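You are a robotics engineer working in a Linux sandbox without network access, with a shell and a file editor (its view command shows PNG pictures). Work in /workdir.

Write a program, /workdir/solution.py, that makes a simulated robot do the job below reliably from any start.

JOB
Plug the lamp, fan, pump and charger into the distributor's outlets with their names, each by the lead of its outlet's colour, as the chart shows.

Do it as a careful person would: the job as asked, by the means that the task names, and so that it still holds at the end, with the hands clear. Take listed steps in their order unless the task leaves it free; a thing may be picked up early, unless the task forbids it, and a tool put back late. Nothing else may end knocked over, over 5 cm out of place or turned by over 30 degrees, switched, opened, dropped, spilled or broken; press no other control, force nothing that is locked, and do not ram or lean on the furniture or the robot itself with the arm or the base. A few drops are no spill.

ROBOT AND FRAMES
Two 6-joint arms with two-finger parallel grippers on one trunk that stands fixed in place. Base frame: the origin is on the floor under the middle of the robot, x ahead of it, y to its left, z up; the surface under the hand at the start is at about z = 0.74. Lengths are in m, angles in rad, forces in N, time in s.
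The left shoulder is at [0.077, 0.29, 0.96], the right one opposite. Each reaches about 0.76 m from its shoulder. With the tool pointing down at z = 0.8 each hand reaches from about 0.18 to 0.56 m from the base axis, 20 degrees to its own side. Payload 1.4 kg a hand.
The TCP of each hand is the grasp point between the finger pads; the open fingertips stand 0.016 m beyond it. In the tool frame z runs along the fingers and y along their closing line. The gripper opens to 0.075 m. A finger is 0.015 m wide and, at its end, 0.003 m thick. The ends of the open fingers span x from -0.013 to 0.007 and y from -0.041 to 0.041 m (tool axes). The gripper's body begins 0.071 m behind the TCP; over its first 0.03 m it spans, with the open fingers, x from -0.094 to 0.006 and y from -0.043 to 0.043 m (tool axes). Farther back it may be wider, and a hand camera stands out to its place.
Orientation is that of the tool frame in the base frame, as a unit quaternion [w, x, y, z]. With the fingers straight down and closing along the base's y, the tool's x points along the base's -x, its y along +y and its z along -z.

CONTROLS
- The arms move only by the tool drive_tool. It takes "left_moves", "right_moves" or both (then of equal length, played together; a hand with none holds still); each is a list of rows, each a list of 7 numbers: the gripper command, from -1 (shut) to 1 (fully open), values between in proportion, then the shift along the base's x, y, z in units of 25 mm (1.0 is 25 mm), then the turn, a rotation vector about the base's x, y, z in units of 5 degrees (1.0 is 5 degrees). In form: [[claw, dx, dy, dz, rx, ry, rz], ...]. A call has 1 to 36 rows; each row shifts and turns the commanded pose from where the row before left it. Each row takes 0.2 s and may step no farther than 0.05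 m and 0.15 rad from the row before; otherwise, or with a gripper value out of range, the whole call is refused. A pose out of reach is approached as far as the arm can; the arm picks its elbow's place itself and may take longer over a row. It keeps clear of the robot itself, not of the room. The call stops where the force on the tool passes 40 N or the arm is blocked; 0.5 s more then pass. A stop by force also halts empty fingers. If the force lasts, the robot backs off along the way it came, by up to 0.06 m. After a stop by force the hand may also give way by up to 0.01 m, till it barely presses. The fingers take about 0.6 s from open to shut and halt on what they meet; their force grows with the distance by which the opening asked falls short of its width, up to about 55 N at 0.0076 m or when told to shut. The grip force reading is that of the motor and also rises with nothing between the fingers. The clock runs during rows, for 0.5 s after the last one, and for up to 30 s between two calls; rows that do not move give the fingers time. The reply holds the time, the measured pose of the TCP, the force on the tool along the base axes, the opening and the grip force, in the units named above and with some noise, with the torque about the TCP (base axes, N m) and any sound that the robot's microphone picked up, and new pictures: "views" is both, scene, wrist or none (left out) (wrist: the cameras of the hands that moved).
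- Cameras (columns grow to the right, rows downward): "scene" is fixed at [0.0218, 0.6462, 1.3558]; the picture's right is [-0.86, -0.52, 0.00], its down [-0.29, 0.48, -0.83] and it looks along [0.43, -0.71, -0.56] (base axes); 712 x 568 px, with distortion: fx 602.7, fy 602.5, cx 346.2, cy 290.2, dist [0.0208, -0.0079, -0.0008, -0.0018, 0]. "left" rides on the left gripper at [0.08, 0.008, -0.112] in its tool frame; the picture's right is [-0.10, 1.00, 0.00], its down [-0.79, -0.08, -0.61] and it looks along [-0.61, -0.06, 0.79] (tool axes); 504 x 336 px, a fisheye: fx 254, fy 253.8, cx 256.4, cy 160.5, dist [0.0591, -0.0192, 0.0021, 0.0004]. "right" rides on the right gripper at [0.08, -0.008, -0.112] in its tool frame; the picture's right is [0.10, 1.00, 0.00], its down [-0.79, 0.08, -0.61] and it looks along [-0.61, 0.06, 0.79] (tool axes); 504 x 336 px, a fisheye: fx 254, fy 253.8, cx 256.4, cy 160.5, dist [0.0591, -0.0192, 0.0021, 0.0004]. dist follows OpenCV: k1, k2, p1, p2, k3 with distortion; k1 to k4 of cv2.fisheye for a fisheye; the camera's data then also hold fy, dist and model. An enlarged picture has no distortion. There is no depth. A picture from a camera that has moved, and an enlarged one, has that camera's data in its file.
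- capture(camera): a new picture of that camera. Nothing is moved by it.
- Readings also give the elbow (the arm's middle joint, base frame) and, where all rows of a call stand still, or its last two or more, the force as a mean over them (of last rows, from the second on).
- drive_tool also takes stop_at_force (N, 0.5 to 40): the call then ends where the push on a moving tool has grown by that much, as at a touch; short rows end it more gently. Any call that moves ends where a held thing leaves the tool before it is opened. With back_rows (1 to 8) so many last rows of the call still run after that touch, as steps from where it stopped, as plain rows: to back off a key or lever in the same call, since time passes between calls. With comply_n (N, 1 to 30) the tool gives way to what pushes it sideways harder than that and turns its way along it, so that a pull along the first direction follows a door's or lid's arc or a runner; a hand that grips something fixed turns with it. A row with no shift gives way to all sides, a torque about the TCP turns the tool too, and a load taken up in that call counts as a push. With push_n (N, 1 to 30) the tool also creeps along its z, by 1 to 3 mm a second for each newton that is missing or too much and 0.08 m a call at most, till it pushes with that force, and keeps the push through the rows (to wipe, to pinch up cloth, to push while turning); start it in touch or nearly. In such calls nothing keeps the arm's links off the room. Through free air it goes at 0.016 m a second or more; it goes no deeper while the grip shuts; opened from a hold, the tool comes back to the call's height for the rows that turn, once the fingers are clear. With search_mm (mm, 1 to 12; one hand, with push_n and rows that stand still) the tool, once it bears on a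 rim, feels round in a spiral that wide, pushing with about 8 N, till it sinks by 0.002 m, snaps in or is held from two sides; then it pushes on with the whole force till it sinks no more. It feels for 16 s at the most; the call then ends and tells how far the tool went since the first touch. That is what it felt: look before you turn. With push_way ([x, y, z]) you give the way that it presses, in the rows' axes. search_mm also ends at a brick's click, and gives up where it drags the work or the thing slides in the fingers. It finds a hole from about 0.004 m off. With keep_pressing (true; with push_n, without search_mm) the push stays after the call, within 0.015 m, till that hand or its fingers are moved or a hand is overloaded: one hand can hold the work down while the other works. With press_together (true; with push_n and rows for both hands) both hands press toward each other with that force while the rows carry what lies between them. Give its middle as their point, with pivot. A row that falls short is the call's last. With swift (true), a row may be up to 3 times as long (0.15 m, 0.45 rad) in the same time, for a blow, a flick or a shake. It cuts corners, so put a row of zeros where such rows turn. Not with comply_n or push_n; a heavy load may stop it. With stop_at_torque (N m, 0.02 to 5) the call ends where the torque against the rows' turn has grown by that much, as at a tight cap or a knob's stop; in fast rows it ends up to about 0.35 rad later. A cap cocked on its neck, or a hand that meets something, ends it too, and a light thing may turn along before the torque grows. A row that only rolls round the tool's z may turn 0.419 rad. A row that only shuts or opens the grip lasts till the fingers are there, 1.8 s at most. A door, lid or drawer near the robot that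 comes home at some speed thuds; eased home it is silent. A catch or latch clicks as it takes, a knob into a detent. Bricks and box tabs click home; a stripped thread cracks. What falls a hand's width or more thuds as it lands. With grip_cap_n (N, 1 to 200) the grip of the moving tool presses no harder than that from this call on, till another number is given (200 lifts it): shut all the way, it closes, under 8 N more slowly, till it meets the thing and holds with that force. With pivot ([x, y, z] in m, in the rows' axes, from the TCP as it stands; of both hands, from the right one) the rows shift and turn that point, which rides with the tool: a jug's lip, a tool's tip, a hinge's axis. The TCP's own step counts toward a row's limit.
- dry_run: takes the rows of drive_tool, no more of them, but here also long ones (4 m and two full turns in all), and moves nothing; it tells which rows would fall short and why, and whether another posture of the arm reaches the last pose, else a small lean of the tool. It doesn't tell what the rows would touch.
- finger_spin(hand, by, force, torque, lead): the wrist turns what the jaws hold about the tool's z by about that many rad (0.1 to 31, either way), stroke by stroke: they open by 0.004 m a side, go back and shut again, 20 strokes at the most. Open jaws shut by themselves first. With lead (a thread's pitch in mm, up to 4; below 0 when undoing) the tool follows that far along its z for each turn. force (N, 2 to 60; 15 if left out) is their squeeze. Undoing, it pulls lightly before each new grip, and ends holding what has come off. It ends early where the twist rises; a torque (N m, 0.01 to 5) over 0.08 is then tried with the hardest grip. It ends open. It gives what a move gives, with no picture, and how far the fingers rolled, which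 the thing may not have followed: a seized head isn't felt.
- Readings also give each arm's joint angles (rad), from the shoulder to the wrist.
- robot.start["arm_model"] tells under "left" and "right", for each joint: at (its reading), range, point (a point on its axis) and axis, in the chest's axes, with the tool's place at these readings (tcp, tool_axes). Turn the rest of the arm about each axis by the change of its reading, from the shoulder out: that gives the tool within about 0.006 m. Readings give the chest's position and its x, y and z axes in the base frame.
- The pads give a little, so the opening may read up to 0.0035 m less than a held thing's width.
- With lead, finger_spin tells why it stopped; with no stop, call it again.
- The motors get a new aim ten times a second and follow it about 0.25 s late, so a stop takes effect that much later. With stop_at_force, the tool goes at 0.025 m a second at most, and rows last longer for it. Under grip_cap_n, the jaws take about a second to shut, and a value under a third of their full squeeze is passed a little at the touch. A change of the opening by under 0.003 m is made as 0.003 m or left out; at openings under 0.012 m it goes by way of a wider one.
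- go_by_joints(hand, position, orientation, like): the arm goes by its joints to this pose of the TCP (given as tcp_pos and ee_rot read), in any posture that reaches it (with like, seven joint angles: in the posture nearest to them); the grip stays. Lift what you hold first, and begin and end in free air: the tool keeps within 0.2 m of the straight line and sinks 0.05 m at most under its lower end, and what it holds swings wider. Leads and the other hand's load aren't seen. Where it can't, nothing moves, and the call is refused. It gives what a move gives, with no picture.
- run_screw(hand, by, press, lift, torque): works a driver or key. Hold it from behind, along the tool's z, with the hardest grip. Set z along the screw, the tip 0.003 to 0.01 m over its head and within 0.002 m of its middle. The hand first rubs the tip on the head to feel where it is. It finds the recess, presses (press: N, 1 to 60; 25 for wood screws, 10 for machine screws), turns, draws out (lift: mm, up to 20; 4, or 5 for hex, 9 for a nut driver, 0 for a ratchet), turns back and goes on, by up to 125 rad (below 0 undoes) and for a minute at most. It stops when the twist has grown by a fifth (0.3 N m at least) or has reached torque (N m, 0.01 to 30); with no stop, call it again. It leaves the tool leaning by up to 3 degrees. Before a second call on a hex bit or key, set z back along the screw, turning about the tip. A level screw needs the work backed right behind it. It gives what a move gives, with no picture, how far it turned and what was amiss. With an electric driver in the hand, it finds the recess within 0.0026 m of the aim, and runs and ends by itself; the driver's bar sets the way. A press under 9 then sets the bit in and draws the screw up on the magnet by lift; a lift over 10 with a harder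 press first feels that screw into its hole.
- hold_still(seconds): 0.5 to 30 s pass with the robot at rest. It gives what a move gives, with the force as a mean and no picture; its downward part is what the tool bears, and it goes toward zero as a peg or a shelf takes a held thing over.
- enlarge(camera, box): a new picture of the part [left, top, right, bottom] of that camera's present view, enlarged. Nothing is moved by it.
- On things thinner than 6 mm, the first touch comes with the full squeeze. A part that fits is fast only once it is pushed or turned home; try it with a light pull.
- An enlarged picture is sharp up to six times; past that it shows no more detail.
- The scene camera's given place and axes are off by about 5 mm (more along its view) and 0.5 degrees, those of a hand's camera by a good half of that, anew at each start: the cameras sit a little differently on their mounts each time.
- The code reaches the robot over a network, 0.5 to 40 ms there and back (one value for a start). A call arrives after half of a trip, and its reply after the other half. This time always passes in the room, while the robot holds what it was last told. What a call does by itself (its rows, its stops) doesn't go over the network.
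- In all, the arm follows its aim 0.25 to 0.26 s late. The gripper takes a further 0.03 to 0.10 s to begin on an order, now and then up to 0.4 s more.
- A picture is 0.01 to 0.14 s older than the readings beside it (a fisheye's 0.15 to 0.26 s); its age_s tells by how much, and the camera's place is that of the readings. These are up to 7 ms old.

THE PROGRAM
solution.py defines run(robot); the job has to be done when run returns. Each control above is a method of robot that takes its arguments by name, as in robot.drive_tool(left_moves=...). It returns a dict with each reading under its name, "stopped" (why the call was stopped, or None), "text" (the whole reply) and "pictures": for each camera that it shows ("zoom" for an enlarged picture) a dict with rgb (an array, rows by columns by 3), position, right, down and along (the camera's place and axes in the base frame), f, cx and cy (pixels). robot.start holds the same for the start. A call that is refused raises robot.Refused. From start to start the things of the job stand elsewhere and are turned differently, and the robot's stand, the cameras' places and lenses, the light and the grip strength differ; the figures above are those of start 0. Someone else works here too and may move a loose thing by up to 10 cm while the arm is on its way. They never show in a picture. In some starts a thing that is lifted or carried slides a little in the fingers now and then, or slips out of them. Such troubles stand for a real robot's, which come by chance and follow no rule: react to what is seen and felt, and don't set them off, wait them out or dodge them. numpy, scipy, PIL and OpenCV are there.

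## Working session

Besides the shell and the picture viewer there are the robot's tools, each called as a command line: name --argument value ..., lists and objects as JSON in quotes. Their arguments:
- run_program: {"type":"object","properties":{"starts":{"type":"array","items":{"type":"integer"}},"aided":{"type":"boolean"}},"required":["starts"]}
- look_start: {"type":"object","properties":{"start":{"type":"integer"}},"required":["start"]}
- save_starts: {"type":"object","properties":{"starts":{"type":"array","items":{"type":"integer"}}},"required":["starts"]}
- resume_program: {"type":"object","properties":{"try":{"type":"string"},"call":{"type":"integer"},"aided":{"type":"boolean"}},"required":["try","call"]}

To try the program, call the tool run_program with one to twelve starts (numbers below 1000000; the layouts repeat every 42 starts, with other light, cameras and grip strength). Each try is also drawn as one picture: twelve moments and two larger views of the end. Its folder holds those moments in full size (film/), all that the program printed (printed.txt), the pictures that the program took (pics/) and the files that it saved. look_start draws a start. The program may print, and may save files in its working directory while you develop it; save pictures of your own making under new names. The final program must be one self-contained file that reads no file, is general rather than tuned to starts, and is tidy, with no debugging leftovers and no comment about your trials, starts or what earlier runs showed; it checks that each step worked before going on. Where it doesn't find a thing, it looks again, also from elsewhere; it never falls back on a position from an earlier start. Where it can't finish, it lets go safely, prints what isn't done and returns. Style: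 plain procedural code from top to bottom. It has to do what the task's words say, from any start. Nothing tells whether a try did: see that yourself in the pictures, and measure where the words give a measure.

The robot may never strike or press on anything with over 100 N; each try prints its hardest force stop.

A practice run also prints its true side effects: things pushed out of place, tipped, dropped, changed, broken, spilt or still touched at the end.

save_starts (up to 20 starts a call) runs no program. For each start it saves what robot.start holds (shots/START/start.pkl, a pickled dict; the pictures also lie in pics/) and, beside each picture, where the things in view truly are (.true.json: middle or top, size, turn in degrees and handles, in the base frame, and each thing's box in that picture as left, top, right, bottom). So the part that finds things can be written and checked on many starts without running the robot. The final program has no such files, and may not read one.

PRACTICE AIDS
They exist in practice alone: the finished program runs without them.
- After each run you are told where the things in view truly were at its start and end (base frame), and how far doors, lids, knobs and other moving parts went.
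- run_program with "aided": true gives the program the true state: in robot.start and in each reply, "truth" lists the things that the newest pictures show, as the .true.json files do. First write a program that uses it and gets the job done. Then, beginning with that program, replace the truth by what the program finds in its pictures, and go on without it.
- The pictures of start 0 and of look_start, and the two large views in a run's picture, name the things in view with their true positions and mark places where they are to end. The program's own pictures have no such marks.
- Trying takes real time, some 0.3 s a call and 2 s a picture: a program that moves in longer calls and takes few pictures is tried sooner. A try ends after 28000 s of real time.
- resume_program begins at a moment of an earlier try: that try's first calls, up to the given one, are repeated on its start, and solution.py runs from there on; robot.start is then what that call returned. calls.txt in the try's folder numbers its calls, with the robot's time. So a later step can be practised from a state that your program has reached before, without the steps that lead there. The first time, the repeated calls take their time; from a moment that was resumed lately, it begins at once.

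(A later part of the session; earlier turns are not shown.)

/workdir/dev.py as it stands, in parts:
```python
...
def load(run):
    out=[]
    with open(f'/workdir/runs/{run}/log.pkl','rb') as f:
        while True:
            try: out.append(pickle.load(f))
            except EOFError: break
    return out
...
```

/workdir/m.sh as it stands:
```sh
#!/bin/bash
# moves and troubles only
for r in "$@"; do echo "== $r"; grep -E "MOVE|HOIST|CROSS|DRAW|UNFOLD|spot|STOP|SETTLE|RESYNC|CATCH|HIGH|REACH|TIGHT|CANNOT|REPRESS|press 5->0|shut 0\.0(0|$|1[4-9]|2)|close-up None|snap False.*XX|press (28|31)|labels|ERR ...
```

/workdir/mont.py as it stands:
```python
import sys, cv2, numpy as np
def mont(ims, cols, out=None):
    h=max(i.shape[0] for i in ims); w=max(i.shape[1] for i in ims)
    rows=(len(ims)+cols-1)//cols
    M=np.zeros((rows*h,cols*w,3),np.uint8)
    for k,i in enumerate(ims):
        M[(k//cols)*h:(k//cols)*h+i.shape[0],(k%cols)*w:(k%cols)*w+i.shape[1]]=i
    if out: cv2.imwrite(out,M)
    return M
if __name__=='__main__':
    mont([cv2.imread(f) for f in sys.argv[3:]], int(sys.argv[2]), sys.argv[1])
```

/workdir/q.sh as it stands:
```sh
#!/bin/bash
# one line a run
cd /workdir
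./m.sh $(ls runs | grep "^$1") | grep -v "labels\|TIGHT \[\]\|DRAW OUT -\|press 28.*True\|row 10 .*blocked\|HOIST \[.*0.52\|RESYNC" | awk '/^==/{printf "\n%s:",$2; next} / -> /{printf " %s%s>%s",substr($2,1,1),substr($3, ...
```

run_program --starts '[98,99,54,55,63,66,68,75,45,90,92,94]' --aided true

```text
start 98: the program ran to its end; ended at 770 s after 413 calls; force stops 0; side effects: none; picture: runs/037_start98/film.png
truly, at the start (base frame, m): yellow lead middle [0.493, -0.075, 0.743]; yellow plug middle [0.437, -0.193, 0.747], turned 159.0 degrees; yellow plug middle [0.479, -0.21, 0.747], turned 159.0 degrees; green lead middle [0.482, 0.129, 0.743]; green plug middle [0.451, 0.258, 0.747], turned 4.0 degrees; green plug middle [0.496, 0.261, 0.747], turned 4.0 degrees; blue lead middle [0.351, 0.034, 0.744]; blue plug middle [0.325, 0.175, 0.747], turned 0.0 degrees; blue plug middle [0.371, 0.151, 0.747], turned 15.0 degrees; red lead middle [0.351, -0.05, 0.744]; red plug middle [0.344, -0.181, 0.747], turned -167.0 degrees; red plug middle [0.395, -0.179, 0.747], turned -176.0 degrees; walnut wedge middle [0.507, 0.455, 0.751], turned 0.0 degrees
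truly, at the end (base frame, m): yellow lead middle [0.404, 0.17, 0.757]; yellow plug middle [0.519, 0.07, 0.776], turned -91.0 degrees; yellow plug middle [0.519, 0.3, 0.776], turned -90.0 degrees; green lead middle [0.425, 0.061, 0.774]; green plug middle [0.519, 0.18, 0.776], turned 90.0 degrees; green plug middle [0.519, -0.05, 0.776], turned -90.0 degrees; blue lead middle [0.403, -0.073, 0.762]; blue plug middle [0.519, 0.03, 0.776], turned -90.0 degrees; blue plug middle [0.519, -0.16, 0.777], turned -90.0 degrees; red lead middle [0.417, -0.151, 0.757]; red plug middle [0.519, -0.28, 0.776], turned -90.0 degrees; red plug middle [0.519, -0.01, 0.776], turned -89.0 degrees; step ladder middle [0.387, -0.714, 0.957], turned -90.0 degrees; oak guard rail middle [0.395, 0.62, 0.744], turned -90.0 degrees; walnut wedge middle [0.507, 0.455, 0.751], turned 0.0 degrees; white shelf strip middle [0.55, 0.53, 0.776], turned 0.0 degrees

start 99: the program ran to its end; ended at 1045 s after 588 calls; force stops 0; side effects: none; picture: runs/037_start99/film.png
truly, at the start (base frame, m): yellow lead middle [0.4, -0.189, 0.743]; yellow plug middle [0.404, -0.322, 0.747], turned -171.0 degrees; yellow plug middle [0.448, -0.313, 0.747], turned -167.0 degrees; green lead middle [0.294, 0.076, 0.743]; green plug middle [0.276, 0.207, 0.747], turned -2.0 degrees; green plug middle [0.321, 0.206, 0.747], turned -2.0 degrees; blue lead middle [0.433, 0.27, 0.743]; blue plug middle [0.34, 0.353, 0.747], turned 39.0 degrees; blue plug middle [0.375, 0.381, 0.747], turned 39.0 degrees; red lead middle [0.325, -0.175, 0.743]; red plug middle [0.31, -0.308, 0.747], turned 175.0 degrees; red plug middle [0.344, -0.304, 0.747], turned -179.0 degrees; walnut wedge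 middle [0.457, 0.455, 0.751], turned 0.0 degrees
truly, at the end (base frame, m): yellow lead middle [0.369, 0.183, 0.757]; yellow plug middle [0.469, 0.3, 0.776], turned -89.0 degrees; yellow plug middle [0.469, 0.07, 0.776], turned -91.0 degrees; green lead middle [0.353, 0.064, 0.755]; green plug middle [0.469, 0.18, 0.776], turned -89.0 degrees; green plug middle [0.469, -0.05, 0.776], turned -90.0 degrees; blue lead middle [0.415, -0.066, 0.766]; blue plug middle [0.469, 0.03, 0.776], turned 90.0 degrees; blue plug middle [0.469, -0.16, 0.776], turned -90.0 degrees; red lead middle [0.358, -0.141, 0.759]; red plug middle [0.469, -0.28, 0.776], turned -91.0 degrees; red plug middle [0.469, -0.01, 0.776], turned -90.0 degrees; step ladder middle [0.337, -0.714, 0.957], turned -90.0 degrees; walnut wedge middle [0.457, 0.455, 0.751], turned 0.0 degrees; oak guard rail middle [0.345, 0.62, 0.744], turned -90.0 degrees; white shelf strip middle [0.5, 0.53, 0.776], turned 0.0 degrees

start 54: the program ran to its end; ended at 1076 s after 537 calls; force stops 0; side effects: none; picture: runs/037_start54/film.png
truly, at the start (base frame, m): yellow lead middle [0.486, -0.064, 0.745]; yellow plug middle [0.434, -0.184, 0.747], turned 164.0 degrees; yellow plug middle [0.477, -0.198, 0.747], turned 164.0 degrees; green lead middle [0.467, 0.1, 0.744]; green plug middle [0.45, 0.232, 0.747], turned 1.0 degrees; green plug middle [0.494, 0.229, 0.747], turned -5.0 degrees; blue lead middle [0.425, 0.035, 0.744]; blue plug middle [0.352, 0.143, 0.747], turned 23.0 degrees; blue plug middle [0.377, 0.158, 0.747], turned 29.0 degrees; red lead middle [0.42, -0.203, 0.743]; red plug middle [0.436, -0.298, 0.747], turned 156.0 degrees; red plug middle [0.478,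 -0.316, 0.747], turned 156.0 degrees; oak guard rail middle [0.395, 0.62, 0.744], turned -90.0 degrees; walnut wedge middle [0.507, 0.455, 0.751], turned 0.0 degrees; white shelf strip middle [0.55, 0.53, 0.776], turned 0.0 degrees; white shelf strip middle [0.55, 0.585, 0.776], turned 0.0 degrees
truly, at the end (base frame, m): yellow lead middle [0.404, 0.167, 0.756]; yellow plug middle [0.519, 0.07, 0.776], turned -90.0 degrees; yellow plug middle [0.518, 0.299, 0.776], turned -89.0 degrees; green lead middle [0.438, 0.056, 0.769]; green plug middle [0.518, 0.179, 0.777], turned -88.0 degrees; green plug middle [0.519, -0.05, 0.776], turned -90.0 degrees; blue lead middle [0.439, -0.052, 0.765]; blue plug middle [0.519, 0.03, 0.776], turned 90.0 degrees; blue plug middle [0.519, -0.16, 0.776], turned -90.0 degrees; red lead middle [0.419, -0.156, 0.756]; red plug middle [0.518, -0.28, 0.777], turned -91.0 degrees; red plug middle [0.519, -0.01, 0.776], turned -90.0 degrees; step ladder middle [0.387, -0.714, 0.957], turned -90.0 degrees; oak guard rail middle [0.395, 0.62, 0.744], turned -90.0 degrees; walnut wedge middle [0.507, 0.455, 0.751], turned 0.0 degrees; white shelf strip middle [0.55, 0.53, 0.776], turned 0.0 degrees

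start 55: the program ran to its end; ended at 772 s after 412 calls; force stops 0; side effects: none; picture: runs/037_start55/film.png
truly, at the start (base frame, m): yellow lead middle [0.371, -0.217, 0.744]; yellow plug middle [0.402, -0.346, 0.747], turned -156.0 degrees; yellow plug middle [0.445, -0.328, 0.747], turned -161.0 degrees; green lead middle [0.386, 0.05, 0.743]; green plug middle [0.382, 0.183, 0.747], turned -8.0 degrees; green plug middle [0.427, 0.176, 0.747], turned -8.0 degrees; blue lead middle [0.301, -0.03, 0.743]; blue plug middle [0.275, 0.101, 0.747], turned 1.0 degrees; blue plug middle [0.32, 0.102, 0.747], turned 1.0 degrees; red lead middle [0.354, -0.208, 0.745]; red plug middle [0.297, -0.329, 0.747], turned 162.0 degrees; red plug middle [0.344, -0.34, 0.747], turned 162.0 degrees; walnut wedge middle [0.457, 0.355, 0.751], turned 0.0 degrees
truly, at the end (base frame, m): yellow lead middle [0.353, 0.072, 0.758]; yellow plug middle [0.468, -0.03, 0.777], turned -8.0 degrees; yellow plug middle [0.469, 0.2, 0.776], turned -90.0 degrees; green lead middle [0.37, -0.04, 0.774]; green plug middle [0.469, 0.08, 0.776], turned 90.0 degrees; green plug middle [0.468, -0.15, 0.777], turned -90.0 degrees; blue lead middle [0.346, -0.165, 0.762]; blue plug middle [0.468, -0.07, 0.777], turned -90.0 degrees; blue plug middle [0.469, -0.26, 0.776], turned -90.0 degrees; red lead middle [0.365, -0.245, 0.765]; red plug middle [0.469, -0.38, 0.776], turned -91.0 degrees; red plug middle [0.469, -0.11, 0.776], turned -90.0 degrees; oak guard rail middle [0.345, 0.52, 0.744], turned -90.0 degrees; walnut wedge middle [0.457, 0.355, 0.751], turned 0.0 degrees; white shelf strip middle [0.5, 0.43, 0.776], turned 0.0 degrees; white shelf strip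 middle [0.5, 0.485, 0.776], turned 0.0 degrees

start 63: the program ran to its end; ended at 1276 s after 613 calls; force stops 1, the hardest at 40 N; side effects: none; picture: runs/037_start63/film.png
truly, at the start (base frame, m): yellow lead middle [0.41, -0.06, 0.743]; yellow plug middle [0.456, -0.185, 0.747], turned -150.0 degrees; yellow plug middle [0.495, -0.162, 0.747], turned -150.0 degrees; green lead middle [0.659, 0.366, 0.771]; green plug middle [0.55, 0.377, 0.747], turned 10.0 degrees; green plug middle [0.594, 0.385, 0.747], turned 10.0 degrees; blue lead middle [0.342, 0.119, 0.743]; blue plug middle [0.353, 0.252, 0.747], turned -14.0 degrees; blue plug middle [0.396, 0.24, 0.747], turned -14.0 degrees; red lead middle [0.45, -0.129, 0.747]; red plug middle [0.359, -0.223, 0.747], turned 147.0 degrees; red plug middle [0.397, -0.248, 0.747], turned 147.0 degrees; oak guard rail middle [0.395, 0.62, 0.744], turned -90.0 degrees; walnut wedge middle [0.507, 0.455, 0.751], turned 0.0 degrees; white shelf strip middle [0.55, 0.53, 0.776], turned 0.0 degrees; white shelf strip middle [0.55, 0.585, 0.776], turned 0.0 degrees
truly, at the end (base frame, m): yellow lead middle [0.401, 0.183, 0.757]; yellow plug middle [0.519, 0.07, 0.775], turned -90.0 degrees; yellow plug middle [0.519, 0.3, 0.775], turned -90.0 degrees; green lead middle [0.486, 0.052, 0.762]; green plug middle [0.519, 0.18, 0.776], turned 90.0 degrees; green plug middle [0.519, -0.051, 0.776], turned -89.0 degrees; blue lead middle [0.397, -0.064, 0.756]; blue plug middle [0.519, 0.03, 0.776], turned -90.0 degrees; blue plug middle [0.519, -0.16, 0.776], turned -91.0 degrees; red lead middle [0.423, -0.122, 0.769]; red plug middle [0.519, -0.28, 0.776], turned 90.0 degrees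; red plug middle [0.519, -0.01, 0.776], turned -90.0 degrees; step ladder middle [0.387, -0.714, 0.957], turned -90.0 degrees; oak guard rail middle [0.395, 0.62, 0.744], turned -90.0 degrees; walnut wedge middle [0.507, 0.455, 0.751], turned 0.0 degrees; white shelf strip middle [0.55, 0.53, 0.776], turned 0.0 degrees

start 66: the program ran to its end; ended at 813 s after 418 calls; force stops 0; side effects: none; picture: runs/037_start66/film.png
truly, at the start (base frame, m): yellow lead middle [0.451, -0.074, 0.743]; yellow plug middle [0.435, -0.206, 0.747], turned -177.0 degrees; yellow plug middle [0.48, -0.204, 0.747], turned -177.0 degrees; green lead middle [0.478, 0.165, 0.743]; green plug middle [0.455, 0.296, 0.747], turned 0.0 degrees; green plug middle [0.5, 0.296, 0.747], turned 0.0 degrees; blue lead middle [0.369, 0.114, 0.743]; blue plug middle [0.349, 0.246, 0.747], turned -1.0 degrees; blue plug middle [0.394, 0.245, 0.747], turned -1.0 degrees; red lead middle [0.395, -0.169, 0.743]; red plug middle [0.388, -0.298, 0.747], turned 179.0 degrees; red plug middle [0.433, -0.299, 0.747], turned 179.0 degrees; walnut wedge middle [0.507, 0.455, 0.751], turned 0.0 degrees
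truly, at the end (base frame, m): yellow lead middle [0.402, 0.174, 0.758]; yellow plug middle [0.519, 0.07, 0.776], turned -90.0 degrees; yellow plug middle [0.519, 0.3, 0.776], turned -90.0 degrees; green lead middle [0.434, 0.061, 0.769]; green plug middle [0.519, 0.18, 0.776], turned 90.0 degrees; green plug middle [0.519, -0.05, 0.776], turned -90.0 degrees; blue lead middle [0.397, -0.064, 0.757]; blue plug middle [0.519, 0.03, 0.776], turned -90.0 degrees; blue plug middle [0.519, -0.16, 0.776], turned -90.0 degrees; red lead middle [0.409, -0.149, 0.757]; red plug middle [0.519, -0.28, 0.776], turned -90.0 degrees; red plug middle [0.519, -0.01, 0.776], turned -90.0 degrees; step ladder middle [0.387, -0.714, 0.957], turned -90.0 degrees; oak guard rail middle [0.395, 0.62, 0.744], turned -90.0 degrees; walnut wedge middle [0.507, 0.455, 0.751], turned 0.0 degrees; white shelf strip middle [0.55, 0.53, 0.776], turned 0.0 degrees

start 68: the program ran to its end; ended at 942 s after 496 calls; force stops 0; side effects: none; picture: runs/037_start68/film.png
truly, at the start (base frame, m): yellow lead middle [0.392, -0.039, 0.743]; yellow plug middle [0.383, -0.172, 0.747], turned -174.0 degrees; yellow plug middle [0.428, -0.168, 0.747], turned -174.0 degrees; green lead middle [0.456, 0.105, 0.766]; green plug middle [0.377, 0.203, 0.747], turned 29.0 degrees; green plug middle [0.416, 0.225, 0.747], turned 29.0 degrees; blue lead middle [0.342, 0.224, 0.743]; blue plug middle [0.311, 0.343, 0.747], turned 21.0 degrees; blue plug middle [0.354, 0.359, 0.747], turned 21.0 degrees; red lead middle [0.358, -0.167, 0.743]; red plug middle [0.369, -0.28, 0.747], turned 169.0 degrees; red plug middle [0.413, -0.289, 0.747], turned 169.0 degrees; walnut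 wedge middle [0.457, 0.455, 0.751], turned 0.0 degrees
truly, at the end (base frame, m): yellow lead middle [0.351, 0.184, 0.757]; yellow plug middle [0.469, 0.07, 0.775], turned -90.0 degrees; yellow plug middle [0.469, 0.3, 0.776], turned -90.0 degrees; green lead middle [0.425, 0.039, 0.756]; green plug middle [0.469, 0.18, 0.776], turned -90.0 degrees; green plug middle [0.468, -0.05, 0.777], turned -89.0 degrees; blue lead middle [0.348, -0.055, 0.755]; blue plug middle [0.469, 0.03, 0.775], turned -90.0 degrees; blue plug middle [0.469, -0.16, 0.776], turned -90.0 degrees; red lead middle [0.373, -0.157, 0.757]; red plug middle [0.468, -0.28, 0.776], turned -91.0 degrees; red plug middle [0.469, -0.01, 0.776], turned -90.0 degrees; step ladder middle [0.337, -0.714, 0.957], turned -90.0 degrees; walnut wedge middle [0.457, 0.455, 0.751], turned 0.0 degrees; oak guard rail middle [0.345, 0.62, 0.744], turned -90.0 degrees; white shelf strip middle [0.5, 0.53, 0.776], turned 0.0 degrees

start 75: the program ran to its end; ended at 850 s after 495 calls; force stops 0; side effects: none; picture: runs/037_start75/film.png
truly, at the start (base frame, m): yellow lead middle [0.355, -0.106, 0.744]; yellow plug middle [0.408, -0.23, 0.747], turned -150.0 degrees; yellow plug middle [0.444, -0.204, 0.747], turned -150.0 degrees; green lead middle [0.424, 0.074, 0.743]; green plug middle [0.412, 0.206, 0.747], turned -5.0 degrees; green plug middle [0.457, 0.203, 0.747], turned -5.0 degrees; blue lead middle [0.327, 0.108, 0.743]; blue plug middle [0.283, 0.233, 0.747], turned 9.0 degrees; blue plug middle [0.328, 0.24, 0.747], turned 9.0 degrees; red lead middle [0.324, -0.12, 0.745]; red plug middle [0.31, -0.26, 0.747], turned 179.0 degrees; red plug middle [0.332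, -0.241, 0.747], turned 170.0 degrees
truly, at the end (base frame, m): yellow lead middle [0.351, 0.186, 0.756]; yellow plug middle [0.468, 0.07, 0.775], turned -174.0 degrees; yellow plug middle [0.469, 0.3, 0.775], turned -90.0 degrees; green lead middle [0.401, 0.028, 0.765]; green plug middle [0.469, 0.179, 0.776], turned -88.0 degrees; green plug middle [0.469, -0.05, 0.776], turned -90.0 degrees; blue lead middle [0.386, -0.035, 0.771]; blue plug middle [0.469, 0.03, 0.777], turned -90.0 degrees; blue plug middle [0.468, -0.16, 0.777], turned -91.0 degrees; red lead middle [0.381, -0.133, 0.76]; red plug middle [0.469, -0.28, 0.776], turned -91.0 degrees; red plug middle [0.468, -0.01, 0.777], turned -89.0 degrees; step ladder middle [0.337, -0.714, 0.957], turned -90.0 degrees; walnut wedge middle [0.457, 0.455, 0.751], turned 0.0 degrees; oak guard rail middle [0.345, 0.62, 0.744], turned -90.0 degrees; white shelf strip middle [0.5, 0.53, 0.776], turned 0.0 degrees

start 45: the program ran to its end; ended at 1098 s after 576 calls; force stops 0; side effects: none; picture: runs/037_start45/film.png
truly, at the start (base frame, m): yellow lead middle [0.338, -0.185, 0.743]; yellow plug middle [0.387, -0.308, 0.747], turned -148.0 degrees; yellow plug middle [0.426, -0.285, 0.747], turned -148.0 degrees; green lead middle [0.452, 0.243, 0.743]; green plug middle [0.487, 0.325, 0.747], turned 24.0 degrees; green plug middle [0.528, 0.343, 0.747], turned 24.0 degrees; blue lead middle [0.285, 0.104, 0.743]; blue plug middle [0.308, 0.235, 0.747], turned -20.0 degrees; blue plug middle [0.35, 0.22, 0.747], turned -20.0 degrees; red lead middle [0.277, -0.194, 0.744]; red plug middle [0.288, -0.328, 0.747], turned -165.0 degrees; red plug middle [0.331, -0.315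, 0.747], turned -165.0 degrees
truly, at the end (base frame, m): yellow lead middle [0.351, 0.134, 0.758]; yellow plug middle [0.469, 0.02, 0.776], turned -90.0 degrees; yellow plug middle [0.469, 0.25, 0.776], turned -90.0 degrees; green lead middle [0.387, 0.033, 0.755]; green plug middle [0.468, -0.1, 0.775], turned -90.0 degrees; green plug middle [0.469, 0.13, 0.777], turned -90.0 degrees; blue lead middle [0.347, -0.114, 0.755]; blue plug middle [0.469, -0.02, 0.776], turned -90.0 degrees; blue plug middle [0.469, -0.21, 0.776], turned -91.0 degrees; red lead middle [0.358, -0.194, 0.758]; red plug middle [0.469, -0.33, 0.776], turned -91.0 degrees; red plug middle [0.469, -0.06, 0.776], turned -90.0 degrees; oak guard rail middle [0.345, 0.57, 0.744], turned -90.0 degrees; walnut wedge middle [0.457, 0.405, 0.751], turned 0.0 degrees; step ladder middle [0.337, -0.764, 0.957], turned -90.0 degrees; white shelf strip middle [0.5, 0.48, 0.776], turned 0.0 degrees

start 90: the program ran to its end; ended at 1667 s after 804 calls; force stops 0; side effects: none; picture: runs/037_start90/film.png
truly, at the start (base frame, m): yellow lead middle [0.422, -0.077, 0.744]; yellow plug middle [0.412, -0.193, 0.747], turned -162.0 degrees; yellow plug middle [0.455, -0.219, 0.747], turned -173.0 degrees; green lead middle [0.419, 0.033, 0.744]; green plug middle [0.393, 0.159, 0.747], turned -7.0 degrees; green plug middle [0.44, 0.167, 0.747], turned 8.0 degrees; blue lead middle [0.319, 0.139, 0.743]; blue plug middle [0.292, 0.269, 0.747], turned 2.0 degrees; blue plug middle [0.337, 0.271, 0.747], turned 2.0 degrees; red lead middle [0.315, -0.167, 0.743]; red plug middle [0.283, -0.296, 0.747], turned 176.0 degrees; red plug middle [0.327, -0.299, 0.747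], turned 176.0 degrees; walnut wedge middle [0.457, 0.405, 0.751], turned 0.0 degrees; walnut wedge middle [0.547, 0.405, 0.751], turned 0.0 degrees
truly, at the end (base frame, m): yellow lead middle [0.408, 0.079, 0.761]; yellow plug middle [0.469, 0.02, 0.776], turned 147.0 degrees; yellow plug middle [0.468, 0.249, 0.776], turned -40.0 degrees; green lead middle [0.422, 0.026, 0.763]; green plug middle [0.467, 0.129, 0.775], turned -89.0 degrees; green plug middle [0.468, -0.099, 0.776], turned 85.0 degrees; blue lead middle [0.346, -0.117, 0.757]; blue plug middle [0.469, -0.02, 0.775], turned -90.0 degrees; blue plug middle [0.469, -0.21, 0.776], turned -90.0 degrees; red lead middle [0.375, -0.16, 0.761]; red plug middle [0.469, -0.33, 0.776], turned -90.0 degrees; red plug middle [0.468, -0.06, 0.775], turned -91.0 degrees; oak guard rail middle [0.345, 0.57, 0.744], turned -90.0 degrees; walnut wedge middle [0.457, 0.405, 0.751], turned 0.0 degrees; step ladder middle [0.337, -0.764, 0.957], turned -90.0 degrees; white shelf strip middle [0.5, 0.48, 0.776], turned 0.0 degrees

start 92: the program ran to its end; ended at 788 s after 425 calls; force stops 0; side effects: none; picture: runs/037_start92/film.png
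truly, at the start (base frame, m): yellow lead middle [0.372, -0.173, 0.744]; yellow plug middle [0.409, -0.301, 0.747], turned -159.0 degrees; yellow plug middle [0.448, -0.281, 0.747], turned -154.0 degrees; green lead middle [0.458, 0.258, 0.743]; green plug middle [0.462, 0.357, 0.747], turned 25.0 degrees; green plug middle [0.503, 0.376, 0.747], turned 25.0 degrees; blue lead middle [0.275, 0.162, 0.742]; blue plug middle [0.314, 0.289, 0.747], turned -27.0 degrees; blue plug middle [0.354, 0.268, 0.747], turned -27.0 degrees; red lead middle [0.325, -0.129, 0.743]; red plug middle [0.303, -0.261, 0.747], turned 179.0 degrees; red plug middle [0.339, -0.259, 0.747], turned 179.0 degrees
truly, at the end (base frame, m): yellow lead middle [0.351, 0.184, 0.755]; yellow plug middle [0.469, 0.07, 0.776], turned -90.0 degrees; yellow plug middle [0.469, 0.3, 0.776], turned -90.0 degrees; green lead middle [0.38, 0.079, 0.753]; green plug middle [0.469, -0.05, 0.776], turned -91.0 degrees; green plug middle [0.469, 0.18, 0.776], turned -90.0 degrees; blue lead middle [0.348, -0.064, 0.754]; blue plug middle [0.469, 0.03, 0.776], turned -90.0 degrees; blue plug middle [0.468, -0.16, 0.776], turned -91.0 degrees; red lead middle [0.369, -0.147, 0.767]; red plug middle [0.468, -0.28, 0.776], turned -92.0 degrees; red plug middle [0.468, -0.011, 0.777], turned -87.0 degrees; step ladder middle [0.337, -0.714, 0.957], turned -90.0 degrees; walnut wedge middle [0.457, 0.455, 0.751], turned 0.0 degrees; oak guard rail middle [0.345, 0.62, 0.744], turned -90.0 degrees; white shelf strip middle [0.5, 0.53, 0.776], turned 0.0 degrees

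start 94: the program ran to its end; ended at 926 s after 469 calls; force stops 0; side effects: none; picture: runs/037_start94/film.png
truly, at the start (base frame, m): yellow lead middle [0.427, -0.189, 0.743]; yellow plug middle [0.417, -0.321, 0.747], turned -175.0 degrees; yellow plug middle [0.461, -0.317, 0.747], turned -175.0 degrees; green lead middle [0.405, 0.401, 0.751]; green plug middle [0.406, 0.495, 0.752], turned 122.0 degrees; green plug middle [0.277, 0.473, 0.747], turned -155.0 degrees; blue lead middle [0.304, 0.254, 0.743]; blue plug middle [0.363, 0.373, 0.747], turned -36.0 degrees; blue plug middle [0.399, 0.346, 0.747], turned -36.0 degrees; red lead middle [0.33, -0.015, 0.743]; red plug middle [0.286, -0.141, 0.747], turned 171.0 degrees; red plug middle [0.331, -0.148, 0.747], turned 171.0 degrees
truly, at the end (base frame, m): yellow lead middle [0.351, 0.183, 0.759]; yellow plug middle [0.469, 0.07, 0.776], turned -90.0 degrees; yellow plug middle [0.468, 0.3, 0.777], turned -90.0 degrees; green lead middle [0.405, 0.072, 0.757]; green plug middle [0.469, -0.05, 0.777], turned 90.0 degrees; green plug middle [0.469, 0.179, 0.776], turned 91.0 degrees; blue lead middle [0.359, -0.067, 0.773]; blue plug middle [0.468, 0.03, 0.775], turned -90.0 degrees; blue plug middle [0.469, -0.16, 0.776], turned -91.0 degrees; red lead middle [0.36, -0.133, 0.755]; red plug middle [0.469, -0.28, 0.776], turned -90.0 degrees; red plug middle [0.469, -0.01, 0.776], turned -90.0 degrees; step ladder middle [0.337, -0.714, 0.957], turned -90.0 degrees; walnut wedge middle [0.396, 0.438, 0.744], turned 166.0 degrees; oak guard rail middle [0.345, 0.62, 0.744], turned -90.0 degrees; white shelf strip middle [0.5, 0.529, 0.776], turned 0.0 degrees
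```

```bash
cd /workdir; ./q.sh 037 800; cat > t42.py <<'EOF'
import dev,sys
from dev import *
for run in sys.argv[1:]:
    last=None
    for e in load(run):
        w=[(t['centre'],t['yaw'],t.get('tilt')) for t in e['truth'] or [] if 'wedge' in t['name']]
        if w and w!=last: print(run,e['time'],w); last=w
EOF
python3 t42.py 037_start94 | head -20
```

```text
037_start45: [45.3 Xred/yellow] lg>-0.06 [137.2 press 28.0->4.0] [141.1 press 31.0->4.0] rg>0.17 [224.7 shut 0.0] lg>None [287.0 spot (-110,180,7.0 h45)] rg>0.17 rb>-0.17 [482.0 REPRESS] rb>0.02 [588.5 REPRESS] lbU>0.02 ry>0.06 [726.9 HOIST [-0.1 -0.267 0.6 ] 0.8 0] [738.8 HOIST [-0.1 0.35 0.47] 1.4 0] [781.9 press 5->0] ly>0.29 rr>-0.02 rr>-0.29 [023.4 REPRESS]
037_start54: [47.2 Xyellow/blue Xgreen/blue CROS] rr>-0.02 rr>-0.29 [223.9 Xyellow/blue Xgreen/blue CRO] lg>-0.06 lg>0.17 [400.2 Xyellow/blue] ly>0.06 [440.3 HOIST [-0.1 -0.195 0.56 ] 1.4 0] ly>0.29 rb>-0.17 lb>0.02 [694.8 close-up None] lb>0.02 [725.4 close-up None] rb>0.02 rb>0.02 rbU>-0.17 [845.5 HOIST [-0.1 -0.17 0.6 ] 1.1 0] rb>0.02 [996.4 REPRESS] [042.7 REPRESS]
037_start55: [44.7 Xyellow/red Xred/yellow] rr>-0.02 rr>-0.29 rg>-0.06 lg>0.17 rb>-0.17 rb>0.02 ry>0.06 [582.7 HOIST [-0.1 -0.261 0.6 ] 1.1 0] ly>0.29 [737.5 REPRESS]
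037_start63: [47.4 Xred/yellow] lr>-0.02 rr>-0.29 lg>-0.06 lg>None [319.1 spot (-110,30,7.0 h0)] rg>-0.06 [396.4 CANNOT insert False] [400.0 spot (-110,120,7.0 h22)] lg>-0.06 [463.5 CANNOT insert True] [469.2 spot (-140,-0,7.0 h0)] [490.8 Xgreen/yellow] lg>None [534.7 shut 0.0168] rg>-0.06 lg>None [676.9 shut 0.002] [678.9 spot (-110,150,7.0 h45)] lg>0.17 lb>-0.17 rb>0.02 [931.4 press 28.0->4.0] [935.4 press 31.0->4.0] [938.4 SETTLE failed 1 [-55.9 -1.9 4.2]] [939.7 STOP right row 3 (right hand): the for] [940.8 spot (-140,60,7.0 h45)] lb>0.02 ry>0.06 [063.8 HOIST [-0.1 -0.194 0.6 ] 0.8 0] [119.2 press 5->0] ly>0.29
037_start66: rr>-0.02 rr>-0.29 lg>-0.06 lg>0.17 rb>-0.17 rb>0.02 ry>0.06 [600.9 HOIST [-0.1 -0.217 0.6 ] 0.8 0] ly>0.29 [773.5 REPRESS]
037_start68: rr>-0.02 rr>-0.29 rg>-0.06 lg>0.17 ly>0.06 [440.9 HOIST [-0.1 -0.183 0.6 ] 1.4 0] ly>0.29 lb>-0.17 [629.6 HOIST [-0.1 0.35 0.6 ] 0.8 0.5] rb>0.02 [738.6 AX[0. 0.33 0. 0.23 0.01]] [738.6 CANNOT insert False] [744.0 spot (-110,30,7.0 h45)] rgU>-0.06 lb>0.02
037_start75: [44.7 Xyellow/red Xred/yellow] rr>-0.02 rr>-0.29 lg>-0.06 [297.7 press 28.0->4.0] [301.7 press 31.0->4.0] [326.6 press 5->0] lg>0.17 rb>-0.17 rb>0.02 ry>0.06 [666.1 HOIST [-0.1 -0.233 0.6 ] 0.8 0] [722.6 press 5->0] ly>0.29
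037_start90: [45.8 Xyellow/green Xgreen/yellow] rr>-0.02 rr>-0.29 [222.4 Xyellow/green Xgreen/yellow] rg>-0.06 [277.1 CANNOT insert True] [282.0 spot (-140,-0,7.0 h0)] [302.4 Xyellow/green Xgreen/yellow] lg>0.17 rg>-0.06 [419.6 shut 0.0183] lg>-0.06 [516.6 HIGH carry] [517.6 REACH left hand out of reach, approach] [519.0 CATCH UP left [-0.494 -0.115 -1.272 0.] ry>0.06 [601.1 HOIST [-0.1 -0.161 0.6 ] 0.8 0] [612.9 CATCH UP right [ 0.026 -0.092 -0.014 0] [614.2 HOIST [-0.1 0.35 0.47] 1.4 0.5] [636.7 CATCH UP right [-0.103 0.06 0.016 0.01] ly>0.29 [696.6 close-up None] ly>0.29 [735.2 close-up None] ry>None [779.8 spot (-80,210,7.0 h45)] [779.8 HIGH carry] [785.8 STOP right row 24 (right hand): the he] lyU>0.06 [874.9 HOIST [-0.1 0.06 0.6 ] 1.1 0] [904.7 CATCH UP left [-0.062 0.083 0.003 -0.0]
037_start92: [45.5 Xyellow/red Xred/yellow] lg>-0.06 lg>0.17 [224.8 Xyellow/red Xred/yellow] lb>-0.17 rb>0.02 [399.6 Xyellow/red Xred/yellow] rr>-0.02 rr>-0.29 ry>0.06 [594.8 HOIST [-0.1 -0.27 0.6 ] 0.8 0] ly>0.29 [770.2 REPRESS]
037_start94: lg>0.17 lg>None lg>None lg>-0.06 [266.6 HIGH carry] lb>-0.17 rb>0.02 [499.3 press 5->0] ry>0.06 [580.3 HOIST [-0.1 -0.27 0.6 ] 0.8 0] ly>0.29 lr>-0.02 rr>-0.29
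037_start98: [46.8 Xblue/red Xred/blue] lr>-0.02 rr>-0.29 lg>-0.06 lg>0.17 rb>-0.17 rb>0.02 ly>0.06 [598.9 HOIST [-0.1 -0.203 0.6 ] 1.4 -0.5] ly>0.29
037_start99: rg>-0.06 lg>0.17 [262.1 press 5->0] lb>-0.17 rb>0.02 ry>0.06 [519.2 HOIST [-0.1 -0.27 0.6 ] 0.8 0] ly>0.29 [659.0 press 5->0] [680.7 press 5->0] [702.9 press 5->0] rr>-0.02 [778.2 AX[0. 0.16 0.57 0. 0.03]] [778.2 CANNOT insert False] [781.3 spot (-80,-120,7.0 h0)] lbU>0.02 lr>-0.02 rr>-0.29

037_start94 5.3 [([0.395, 0.471, 0.744], 162.0, 90), ([0.547, 0.455, 0.751], 0.0, 0)]
037_start94 14.1 [([0.395, 0.471, 0.744], 162.0, 90)]
037_start94 30.6 [([0.395, 0.471, 0.744], 162.0, 90), ([0.547, 0.455, 0.751], 0.0, 0)]
037_start94 46.9 [([0.395, 0.471, 0.744], 162.0, 90)]
037_start94 105.3 [([0.396, 0.438, 0.744], 165.0, 90), ([0.547, 0.455, 0.751], 0.0, 0)]
037_start94 133.3 [([0.396, 0.438, 0.744], 166.0, 90), ([0.547, 0.455, 0.751], 0.0, 0)]
037_start94 142.8 [([0.396, 0.438, 0.744], 166.0, 90)]
037_start94 160.6 [([0.396, 0.438, 0.744], 166.0, 90), ([0.547, 0.455, 0.751], 0.0, 0)]
037_start94 175.5 [([0.396, 0.438, 0.744], 166.0, 90)]
037_start94 198.4 [([0.396, 0.438, 0.744], 166.0, 90), ([0.547, 0.455, 0.751], 0.0, 0)]
037_start94 220.3 [([0.396, 0.438, 0.744], 166.0, 90)]
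037_start94 246.3 [([0.396, 0.438, 0.744], 166.0, 90), ([0.547, 0.455, 0.751], 0.0, 0)]
037_start94 328.1 [([0.396, 0.438, 0.744], 166.0, 90)]
037_start94 351.1 [([0.396, 0.438, 0.744], 166.0, 90), ([0.547, 0.455, 0.751], 0.0, 0)]
037_start94 425.9 [([0.396, 0.438, 0.744], 166.0, 90)]
037_start94 455.2 [([0.396, 0.438, 0.744], 166.0, 90), ([0.547, 0.455, 0.751], 0.0, 0)]
037_start94 477.4 [([0.396, 0.438, 0.744], 166.0, 90)]
037_start94 540.2 [([0.396, 0.438, 0.744], 166.0, 90), ([0.547, 0.455, 0.751], 0.0, 0)]
037_start94 555.8 [([0.396, 0.438, 0.744], 166.0, 90)]
037_start94 625.3 [([0.396, 0.438, 0.744], 166.0, 90), ([0.547, 0.455, 0.751], 0.0, 0)]
```

```bash
cd /workdir && f() { grep -v "score\|locate\|near" runs/037_start$1/log.txt | awk -v a=$2 -v b=$3 '$1>a&&$1<b' | cut -c1-210; echo; }; f 63 890 990; grep -v "score\|locate\|near\|press\|close-up (\|grip swept\|down miss\|survey\|held (" runs/037_start90/log.txt | awk '$1>780' | cut -c1-150
```

```text
 894.3    down miss [-1.8 -1.8 -4.4]
 895.8    shut 0.0131
 905.8    held (-79.9,20.4,41.7 h0.2 p1.6) share 0.70 change [-0.3 -1.5  0.1 -0.6 -1.3  0.4] TRUE [0.454, 0.031, 0.781] yaw -89.0 tilt 93
 923.3    press 2->2 depth 1.7 off [-0.5  0.4 -0.   1.8 -2.2 -3.2] F [-2.3, -1.4, -0.6] snap False
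 924.4    press 5->5 depth 3.1 off [-0.5  0.  -0.   3.1 -2.5 -1.2] F [-2.8, 1.2, 1.0] snap False
 925.6    press 9->9 depth 7.9 off [ 0.  -0.7 -0.5  7.7 -0.6  0.2] F [-7.2, -1.4, -0.8] snap False
 928.1    press 24.0->4.0 depth 10.0 off [-0.4 -0.1 -0.1 10.  -0.6  0.2] F [-3.0, -0.8, -1.4] snap False
 931.4    press 28.0->4.0 depth 10.0 off [-0.8  0.3 -0.1 10.1 -0.7  0.4] F [-5.3, -0.8, 0.3] snap False
 935.4    press 31.0->4.0 depth 9.9 off [-0.   0.6  0.2 10.1 -1.   0.5] F [-4.9, 0.7, -0.4] snap False
 936.5    press 2->0 depth 8.3 off [-0.2  0.6  0.3  8.5 -0.7  0.1] F [-2.4, -1.1, 0.0] snap False
 938.4    SETTLE failed 1 [-55.9  -1.9   4.2]
 939.7    STOP right: stopped in row 3 (right hand): the force on the tool passed its limit at 40 N (the readings are from after the stop); the commanded pose is now the measured one
 940.8    spot (-140.0,60.0,7.0 h45.8 p0.0)
 961.6 survey y(-0.078,-0.194,-61,0.89,1.00) b(-0.141,0.064,56,0.85,1.00) y(-0.040,-0.174,-58,0.78,1.00)
 961.6 MOVE left blue (-140.8,63.7,6.2 h56.4 p-3.0) -> 0.02 style [0.0, 0.45, 0.0, -0.008] roll 0 cost 0.12
 975.7    close-up (-141.4,62.0,7.5 h54.2 p1.2) fit 0.92 TRUE [0.394, 0.071, 0.747] yaw -36.0 tilt 89
 975.7    grip swept 0.0 opening 0.03 higher 0
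 982.4    close-up (-143.3,60.0,10.6 h53.2 p-5.5) fit 0.75 TRUE [0.394, 0.071, 0.747] yaw -36.0 tilt 89
 982.4    grip swept 0.0 opening 0.03 higher 0

 785.8    STOP right: stopped in row 24 (right hand): the held thing left the tool; the commanded pose is now the measured one
 835.3 MOVE left yellow-UNPLUG (-100.0,60.0,7.0 h0.0 p0.0) -> 0.06 style [0.0, 0.45, 0.0, -0.008] roll 0 cost 4.10
 859.3    socket 0.06 (-16.4,59.8,36.6 h0.7 p-1.0) share 0.78 fill 1.00 TRUE [0.469, 0.02, 0.776] yaw -89.0 tilt 90
 870.4    shut 0.0132
 874.9    HOIST [-0.1   0.06  0.6 ] 1.1 0
 886.5    HOIST [-0.1   0.35  0.52] 0.8 0
 894.1    RESYNC left [ 0.04  -0.081  0.046  0.003  0.013  0.02 ]
 904.7    CATCH UP left [-0.062  0.083  0.003 -0.001 -0.012 -0.022] []
 932.2    socket 0.06 (-15.8,60.0,36.1 h0.3 p-0.2) share 0.83 fill 1.00 TRUE [0.469, 0.02, 0.776] yaw -90.0 tilt 90
 932.2    RESYNC left [-0.057  0.087 -0.003 -0.004 -0.012 -0.023]
 953.3 MOVE left yellow (-157.4,4.2,6.9 h-88.8 p-0.2) -> 0.29 style [0.0, 0.45, 0.0, -0.008] roll 0 cost 0.11
 976.0    shut 0.0132
 977.9    HIGH carry
1013.9    socket 0.29 (-16.3,290.0,36.5 h-0.2 p-1.4) share 0.91 fill 1.00 TRUE [0.469, 0.25, 0.776] yaw -137.0 tilt 89
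1023.5 MOVE right blue (-147.0,311.8,5.8 h89.9 p-3.8) -> -0.17 style [-0.2, 0.55, -0.3, -0.008] roll 0 cost 1.39
1052.0    shut 0.0132
1054.0    HOIST [-0.1    0.312  0.56 ] 1.4 0.5
1065.1    HOIST [-0.1   0.19  0.52] 1.1 0
1110.4    socket -0.17 (-16.9,-170.4,36.7 h0.8 p-0.5) share 0.92 fill 1.00 TRUE [0.469, -0.21, 0.776] yaw -89.0 tilt 91
1128.4 MOVE right blue (-156.5,157.0,6.0 h77.2 p2.0) -> 0.02 style [0.0, 0.45, 0.0, -0.008] roll 0 cost 0.14
1152.8    shut 0.0132
1186.5    socket 0.02 (-15.3,19.9,35.9 h0.5 p0.4) share 0.55 fill 1.00 TRUE [0.469, -0.02, 0.776] yaw -90.0 tilt 90
1191.1    socket -0.29 (-18.6,-289.0,36.1 h-2.5 p0.0) share 0.94 fill 1.00 TRUE [0.466, -0.329, 0.776] yaw -92.0 tilt 90
1191.1    REPRESS
1198.5    shut 0.0132
1207.2    socket -0.29 (-17.0,-290.5,36.5 h1.2 p-0.6) share 0.97 fill 1.00 TRUE [0.468, -0.331, 0.776] yaw -89.0 tilt 91
1210.6    socket -0.17 (-15.6,-169.8,35.8 h0.5 p0.8) share 0.93 fill 1.00 TRUE [0.469, -0.21, 0.776] yaw -89.0 tilt 91
1219.2    socket -0.06 (-9.6,-59.5,36.7 h-1.1 p-1.7) share 0.10 fill 0.26 TRUE [0.388, 0.067, 0.747] yaw 28.0 tilt 90
1228.4    socket -0.02 (-9.4,-19.7,36.8 h-0.8 p-1.7) share 0.10 fill 0.23 TRUE [0.362, 0.068, 0.747] yaw -1.0 tilt 90
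1237.1    socket 0.02 (-15.9,19.8,36.1 h0.6 p-0.3) share 0.57 fill 1.00 TRUE [0.469, -0.02, 0.776] yaw -90.0 tilt 90
1239.8    socket 0.06 (-15.9,60.8,36.0 h-1.4 p-0.0) share 0.81 fill 1.00 TRUE [0.469, 0.021, 0.776] yaw -92.0 tilt 90
1243.0    socket 0.17 (-16.4,169.9,36.3 h1.2 p-0.6) share 0.99 fill 1.00 TRUE [0.467, 0.13, 0.776] yaw -89.0 tilt 90
1246.4    socket 0.29 (-16.3,290.2,36.5 h-0.3 p-1.6) share 0.97 fill 1.00 TRUE [0.469, 0.25, 0.776] yaw -135.0 tilt 89
1256.4 MOVE right red (-122.4,107.6,6.4 h88.7 p0.5) -> -0.02 style [0.0, 0.45, 0.0, -0.008] roll 0 cost 0.45
1287.3    shut 0.0132
1323.7    socket -0.02 (-16.4,-20.2,36.9 h0.4 p-1.9) share 0.55 fill 1.00 TRUE [0.469, -0.06, 0.776] yaw -90.0 tilt 90
1333.7 MOVE left green (-96.6,107.0,6.4 h-70.1 p-1.9) -> -0.06 style [0.0, 0.45, 0.0, -0.008] roll -0.2 cost 0.56
1358.1    shut 0.0132
1367.9    CATCH UP left [-0.127 -0.027 -0.019 -0.    -0.035  0.015] []
1369.2    spot (-80.0,-60.0,7.0 h-45.8 p0.0)
1369.2    RESYNC left [-0.22  -0.042 -0.049 -0.003 -0.061  0.031]
1382.1    STOP left: stopped in row 5 (left hand): the arm was blocked; the commanded pose is now the measured one
1384.9    RESYNC left [ 0.037  0.052 -0.009 -0.002  0.015 -0.004]
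1391.3 MOVE right green (-74.7,-22.7,6.4 h-31.8 p-2.5) -> -0.06 style [0.0, 0.55, 0.0, -0.008] roll 0 cost 1.07
1421.6    shut 0.0128
1456.4    socket -0.06 (-16.1,-59.8,35.6 h-0.6 p1.0) share 0.58 fill 1.00 TRUE [0.468, -0.1, 0.775] yaw 156.0 tilt 92
1460.3    socket -0.29 (-16.4,-290.9,35.6 h0.6 p1.0) share 0.94 fill 1.00 TRUE [0.468, -0.33, 0.776] yaw -89.0 tilt 91
1463.5    socket -0.17 (-15.4,-169.6,35.9 h0.0 p0.8) share 0.96 fill 1.00 TRUE [0.469, -0.21, 0.776] yaw -90.0 tilt 91
1466.7    socket -0.06 (-16.1,-59.8,35.5 h-0.7 p1.3) share 0.56 fill 1.00 TRUE [0.468, -0.1, 0.775] yaw 156.0 tilt 92
1469.8    socket -0.02 (-17.1,-20.1,34.8 h0.4 p3.7) share 0.70 fill 1.00 TRUE [0.468, -0.06, 0.774] yaw -90.0 tilt 94
1469.8    REPRESS
1476.0    shut 0.013
1483.8    socket -0.02 (-16.2,-19.8,34.8 h-0.5 p3.3) share 0.70 fill 1.00 TRUE [0.468, -0.06, 0.775] yaw -91.0 tilt 94
1492.7    socket 0.02 (-15.9,19.9,35.4 h0.5 p1.8) share 0.70 fill 1.00 TRUE [0.469, -0.02, 0.775] yaw -90.0 tilt 92
1495.5    socket 0.06 (-9.7,59.7,36.8 h0.7 p-1.8) share 0.10 fill 0.26 TRUE [0.415, 0.027, 0.751] yaw -155.0 tilt 74
1498.9    socket 0.17 (-16.6,170.0,35.8 h1.1 p0.8) share 0.91 fill 1.00 TRUE [0.467, 0.13, 0.776] yaw -89.0 tilt 91
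1502.3    socket 0.29 (-20.7,286.2,34.8 h8.8 p2.6) share 0.92 fill 1.00 TRUE [0.464, 0.246, 0.775] yaw -47.0 tilt 93
1502.3    REPRESS
1513.4    shut 0.0132
1522.0    socket 0.29 (-16.4,288.7,34.7 h1.8 p3.3) share 0.95 fill 1.00 TRUE [0.468, 0.249, 0.775] yaw -9.0 tilt 93
1545.6 MOVE left yellow (-66.0,69.2,7.0 h18.5 p-2.5) -> 0.06 style [0.0, 0.45, 0.0, -0.008] roll 0 cost 1.32
1574.5    shut 0.013
1609.2    socket 0.06 (-15.8,59.9,36.3 h0.5 p-0.5) share 0.89 fill 1.00 TRUE [0.469, 0.02, 0.776] yaw 147.0 tilt 89
1617.1    socket -0.29 (-17.0,-290.2,36.2 h0.6 p0.0) share 0.95 fill 1.00 TRUE [0.468, -0.33, 0.776] yaw -89.0 tilt 91
1617.1    REPRESS
1624.8    shut 0.013
1633.5    socket -0.29 (-17.1,-289.9,36.5 h-0.1 p-0.4) share 0.94 fill 1.00 TRUE [0.469, -0.33, 0.776] yaw -90.0 tilt 91
1637.0    socket -0.17 (-15.6,-169.7,35.9 h0.0 p0.9) share 0.97 fill 1.00 TRUE [0.469, -0.21, 0.776] yaw -90.0 tilt 91
1640.5    socket -0.06 (-16.6,-58.7,36.2 h-3.6 p-0.3) share 0.52 fill 1.00 TRUE [0.468, -0.099, 0.776] yaw 85.0 tilt 90
1643.8    socket -0.02 (-16.5,-19.9,35.0 h-0.4 p2.9) share 0.75 fill 1.00 TRUE [0.468, -0.06, 0.775] yaw -91.0 tilt 94
1652.7    socket 0.02 (-16.0,19.9,35.5 h0.5 p1.5) share 0.73 fill 1.00 TRUE [0.469, -0.02, 0.775] yaw -90.0 tilt 92
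1655.7    socket 0.06 (-16.1,60.0,36.7 h0.2 p-1.7) share 0.86 fill 1.00 TRUE [0.469, 0.02, 0.776] yaw 147.0 tilt 89
1659.1    socket 0.17 (-16.7,170.0,35.9 h1.1 p0.5) share 0.96 fill 1.00 TRUE [0.467, 0.129, 0.775] yaw -89.0 tilt 91
1662.6    socket 0.29 (-16.8,289.0,36.3 h3.0 p-1.1) share 0.95 fill 1.00 TRUE [0.468, 0.249, 0.776] yaw -40.0 tilt 90
```

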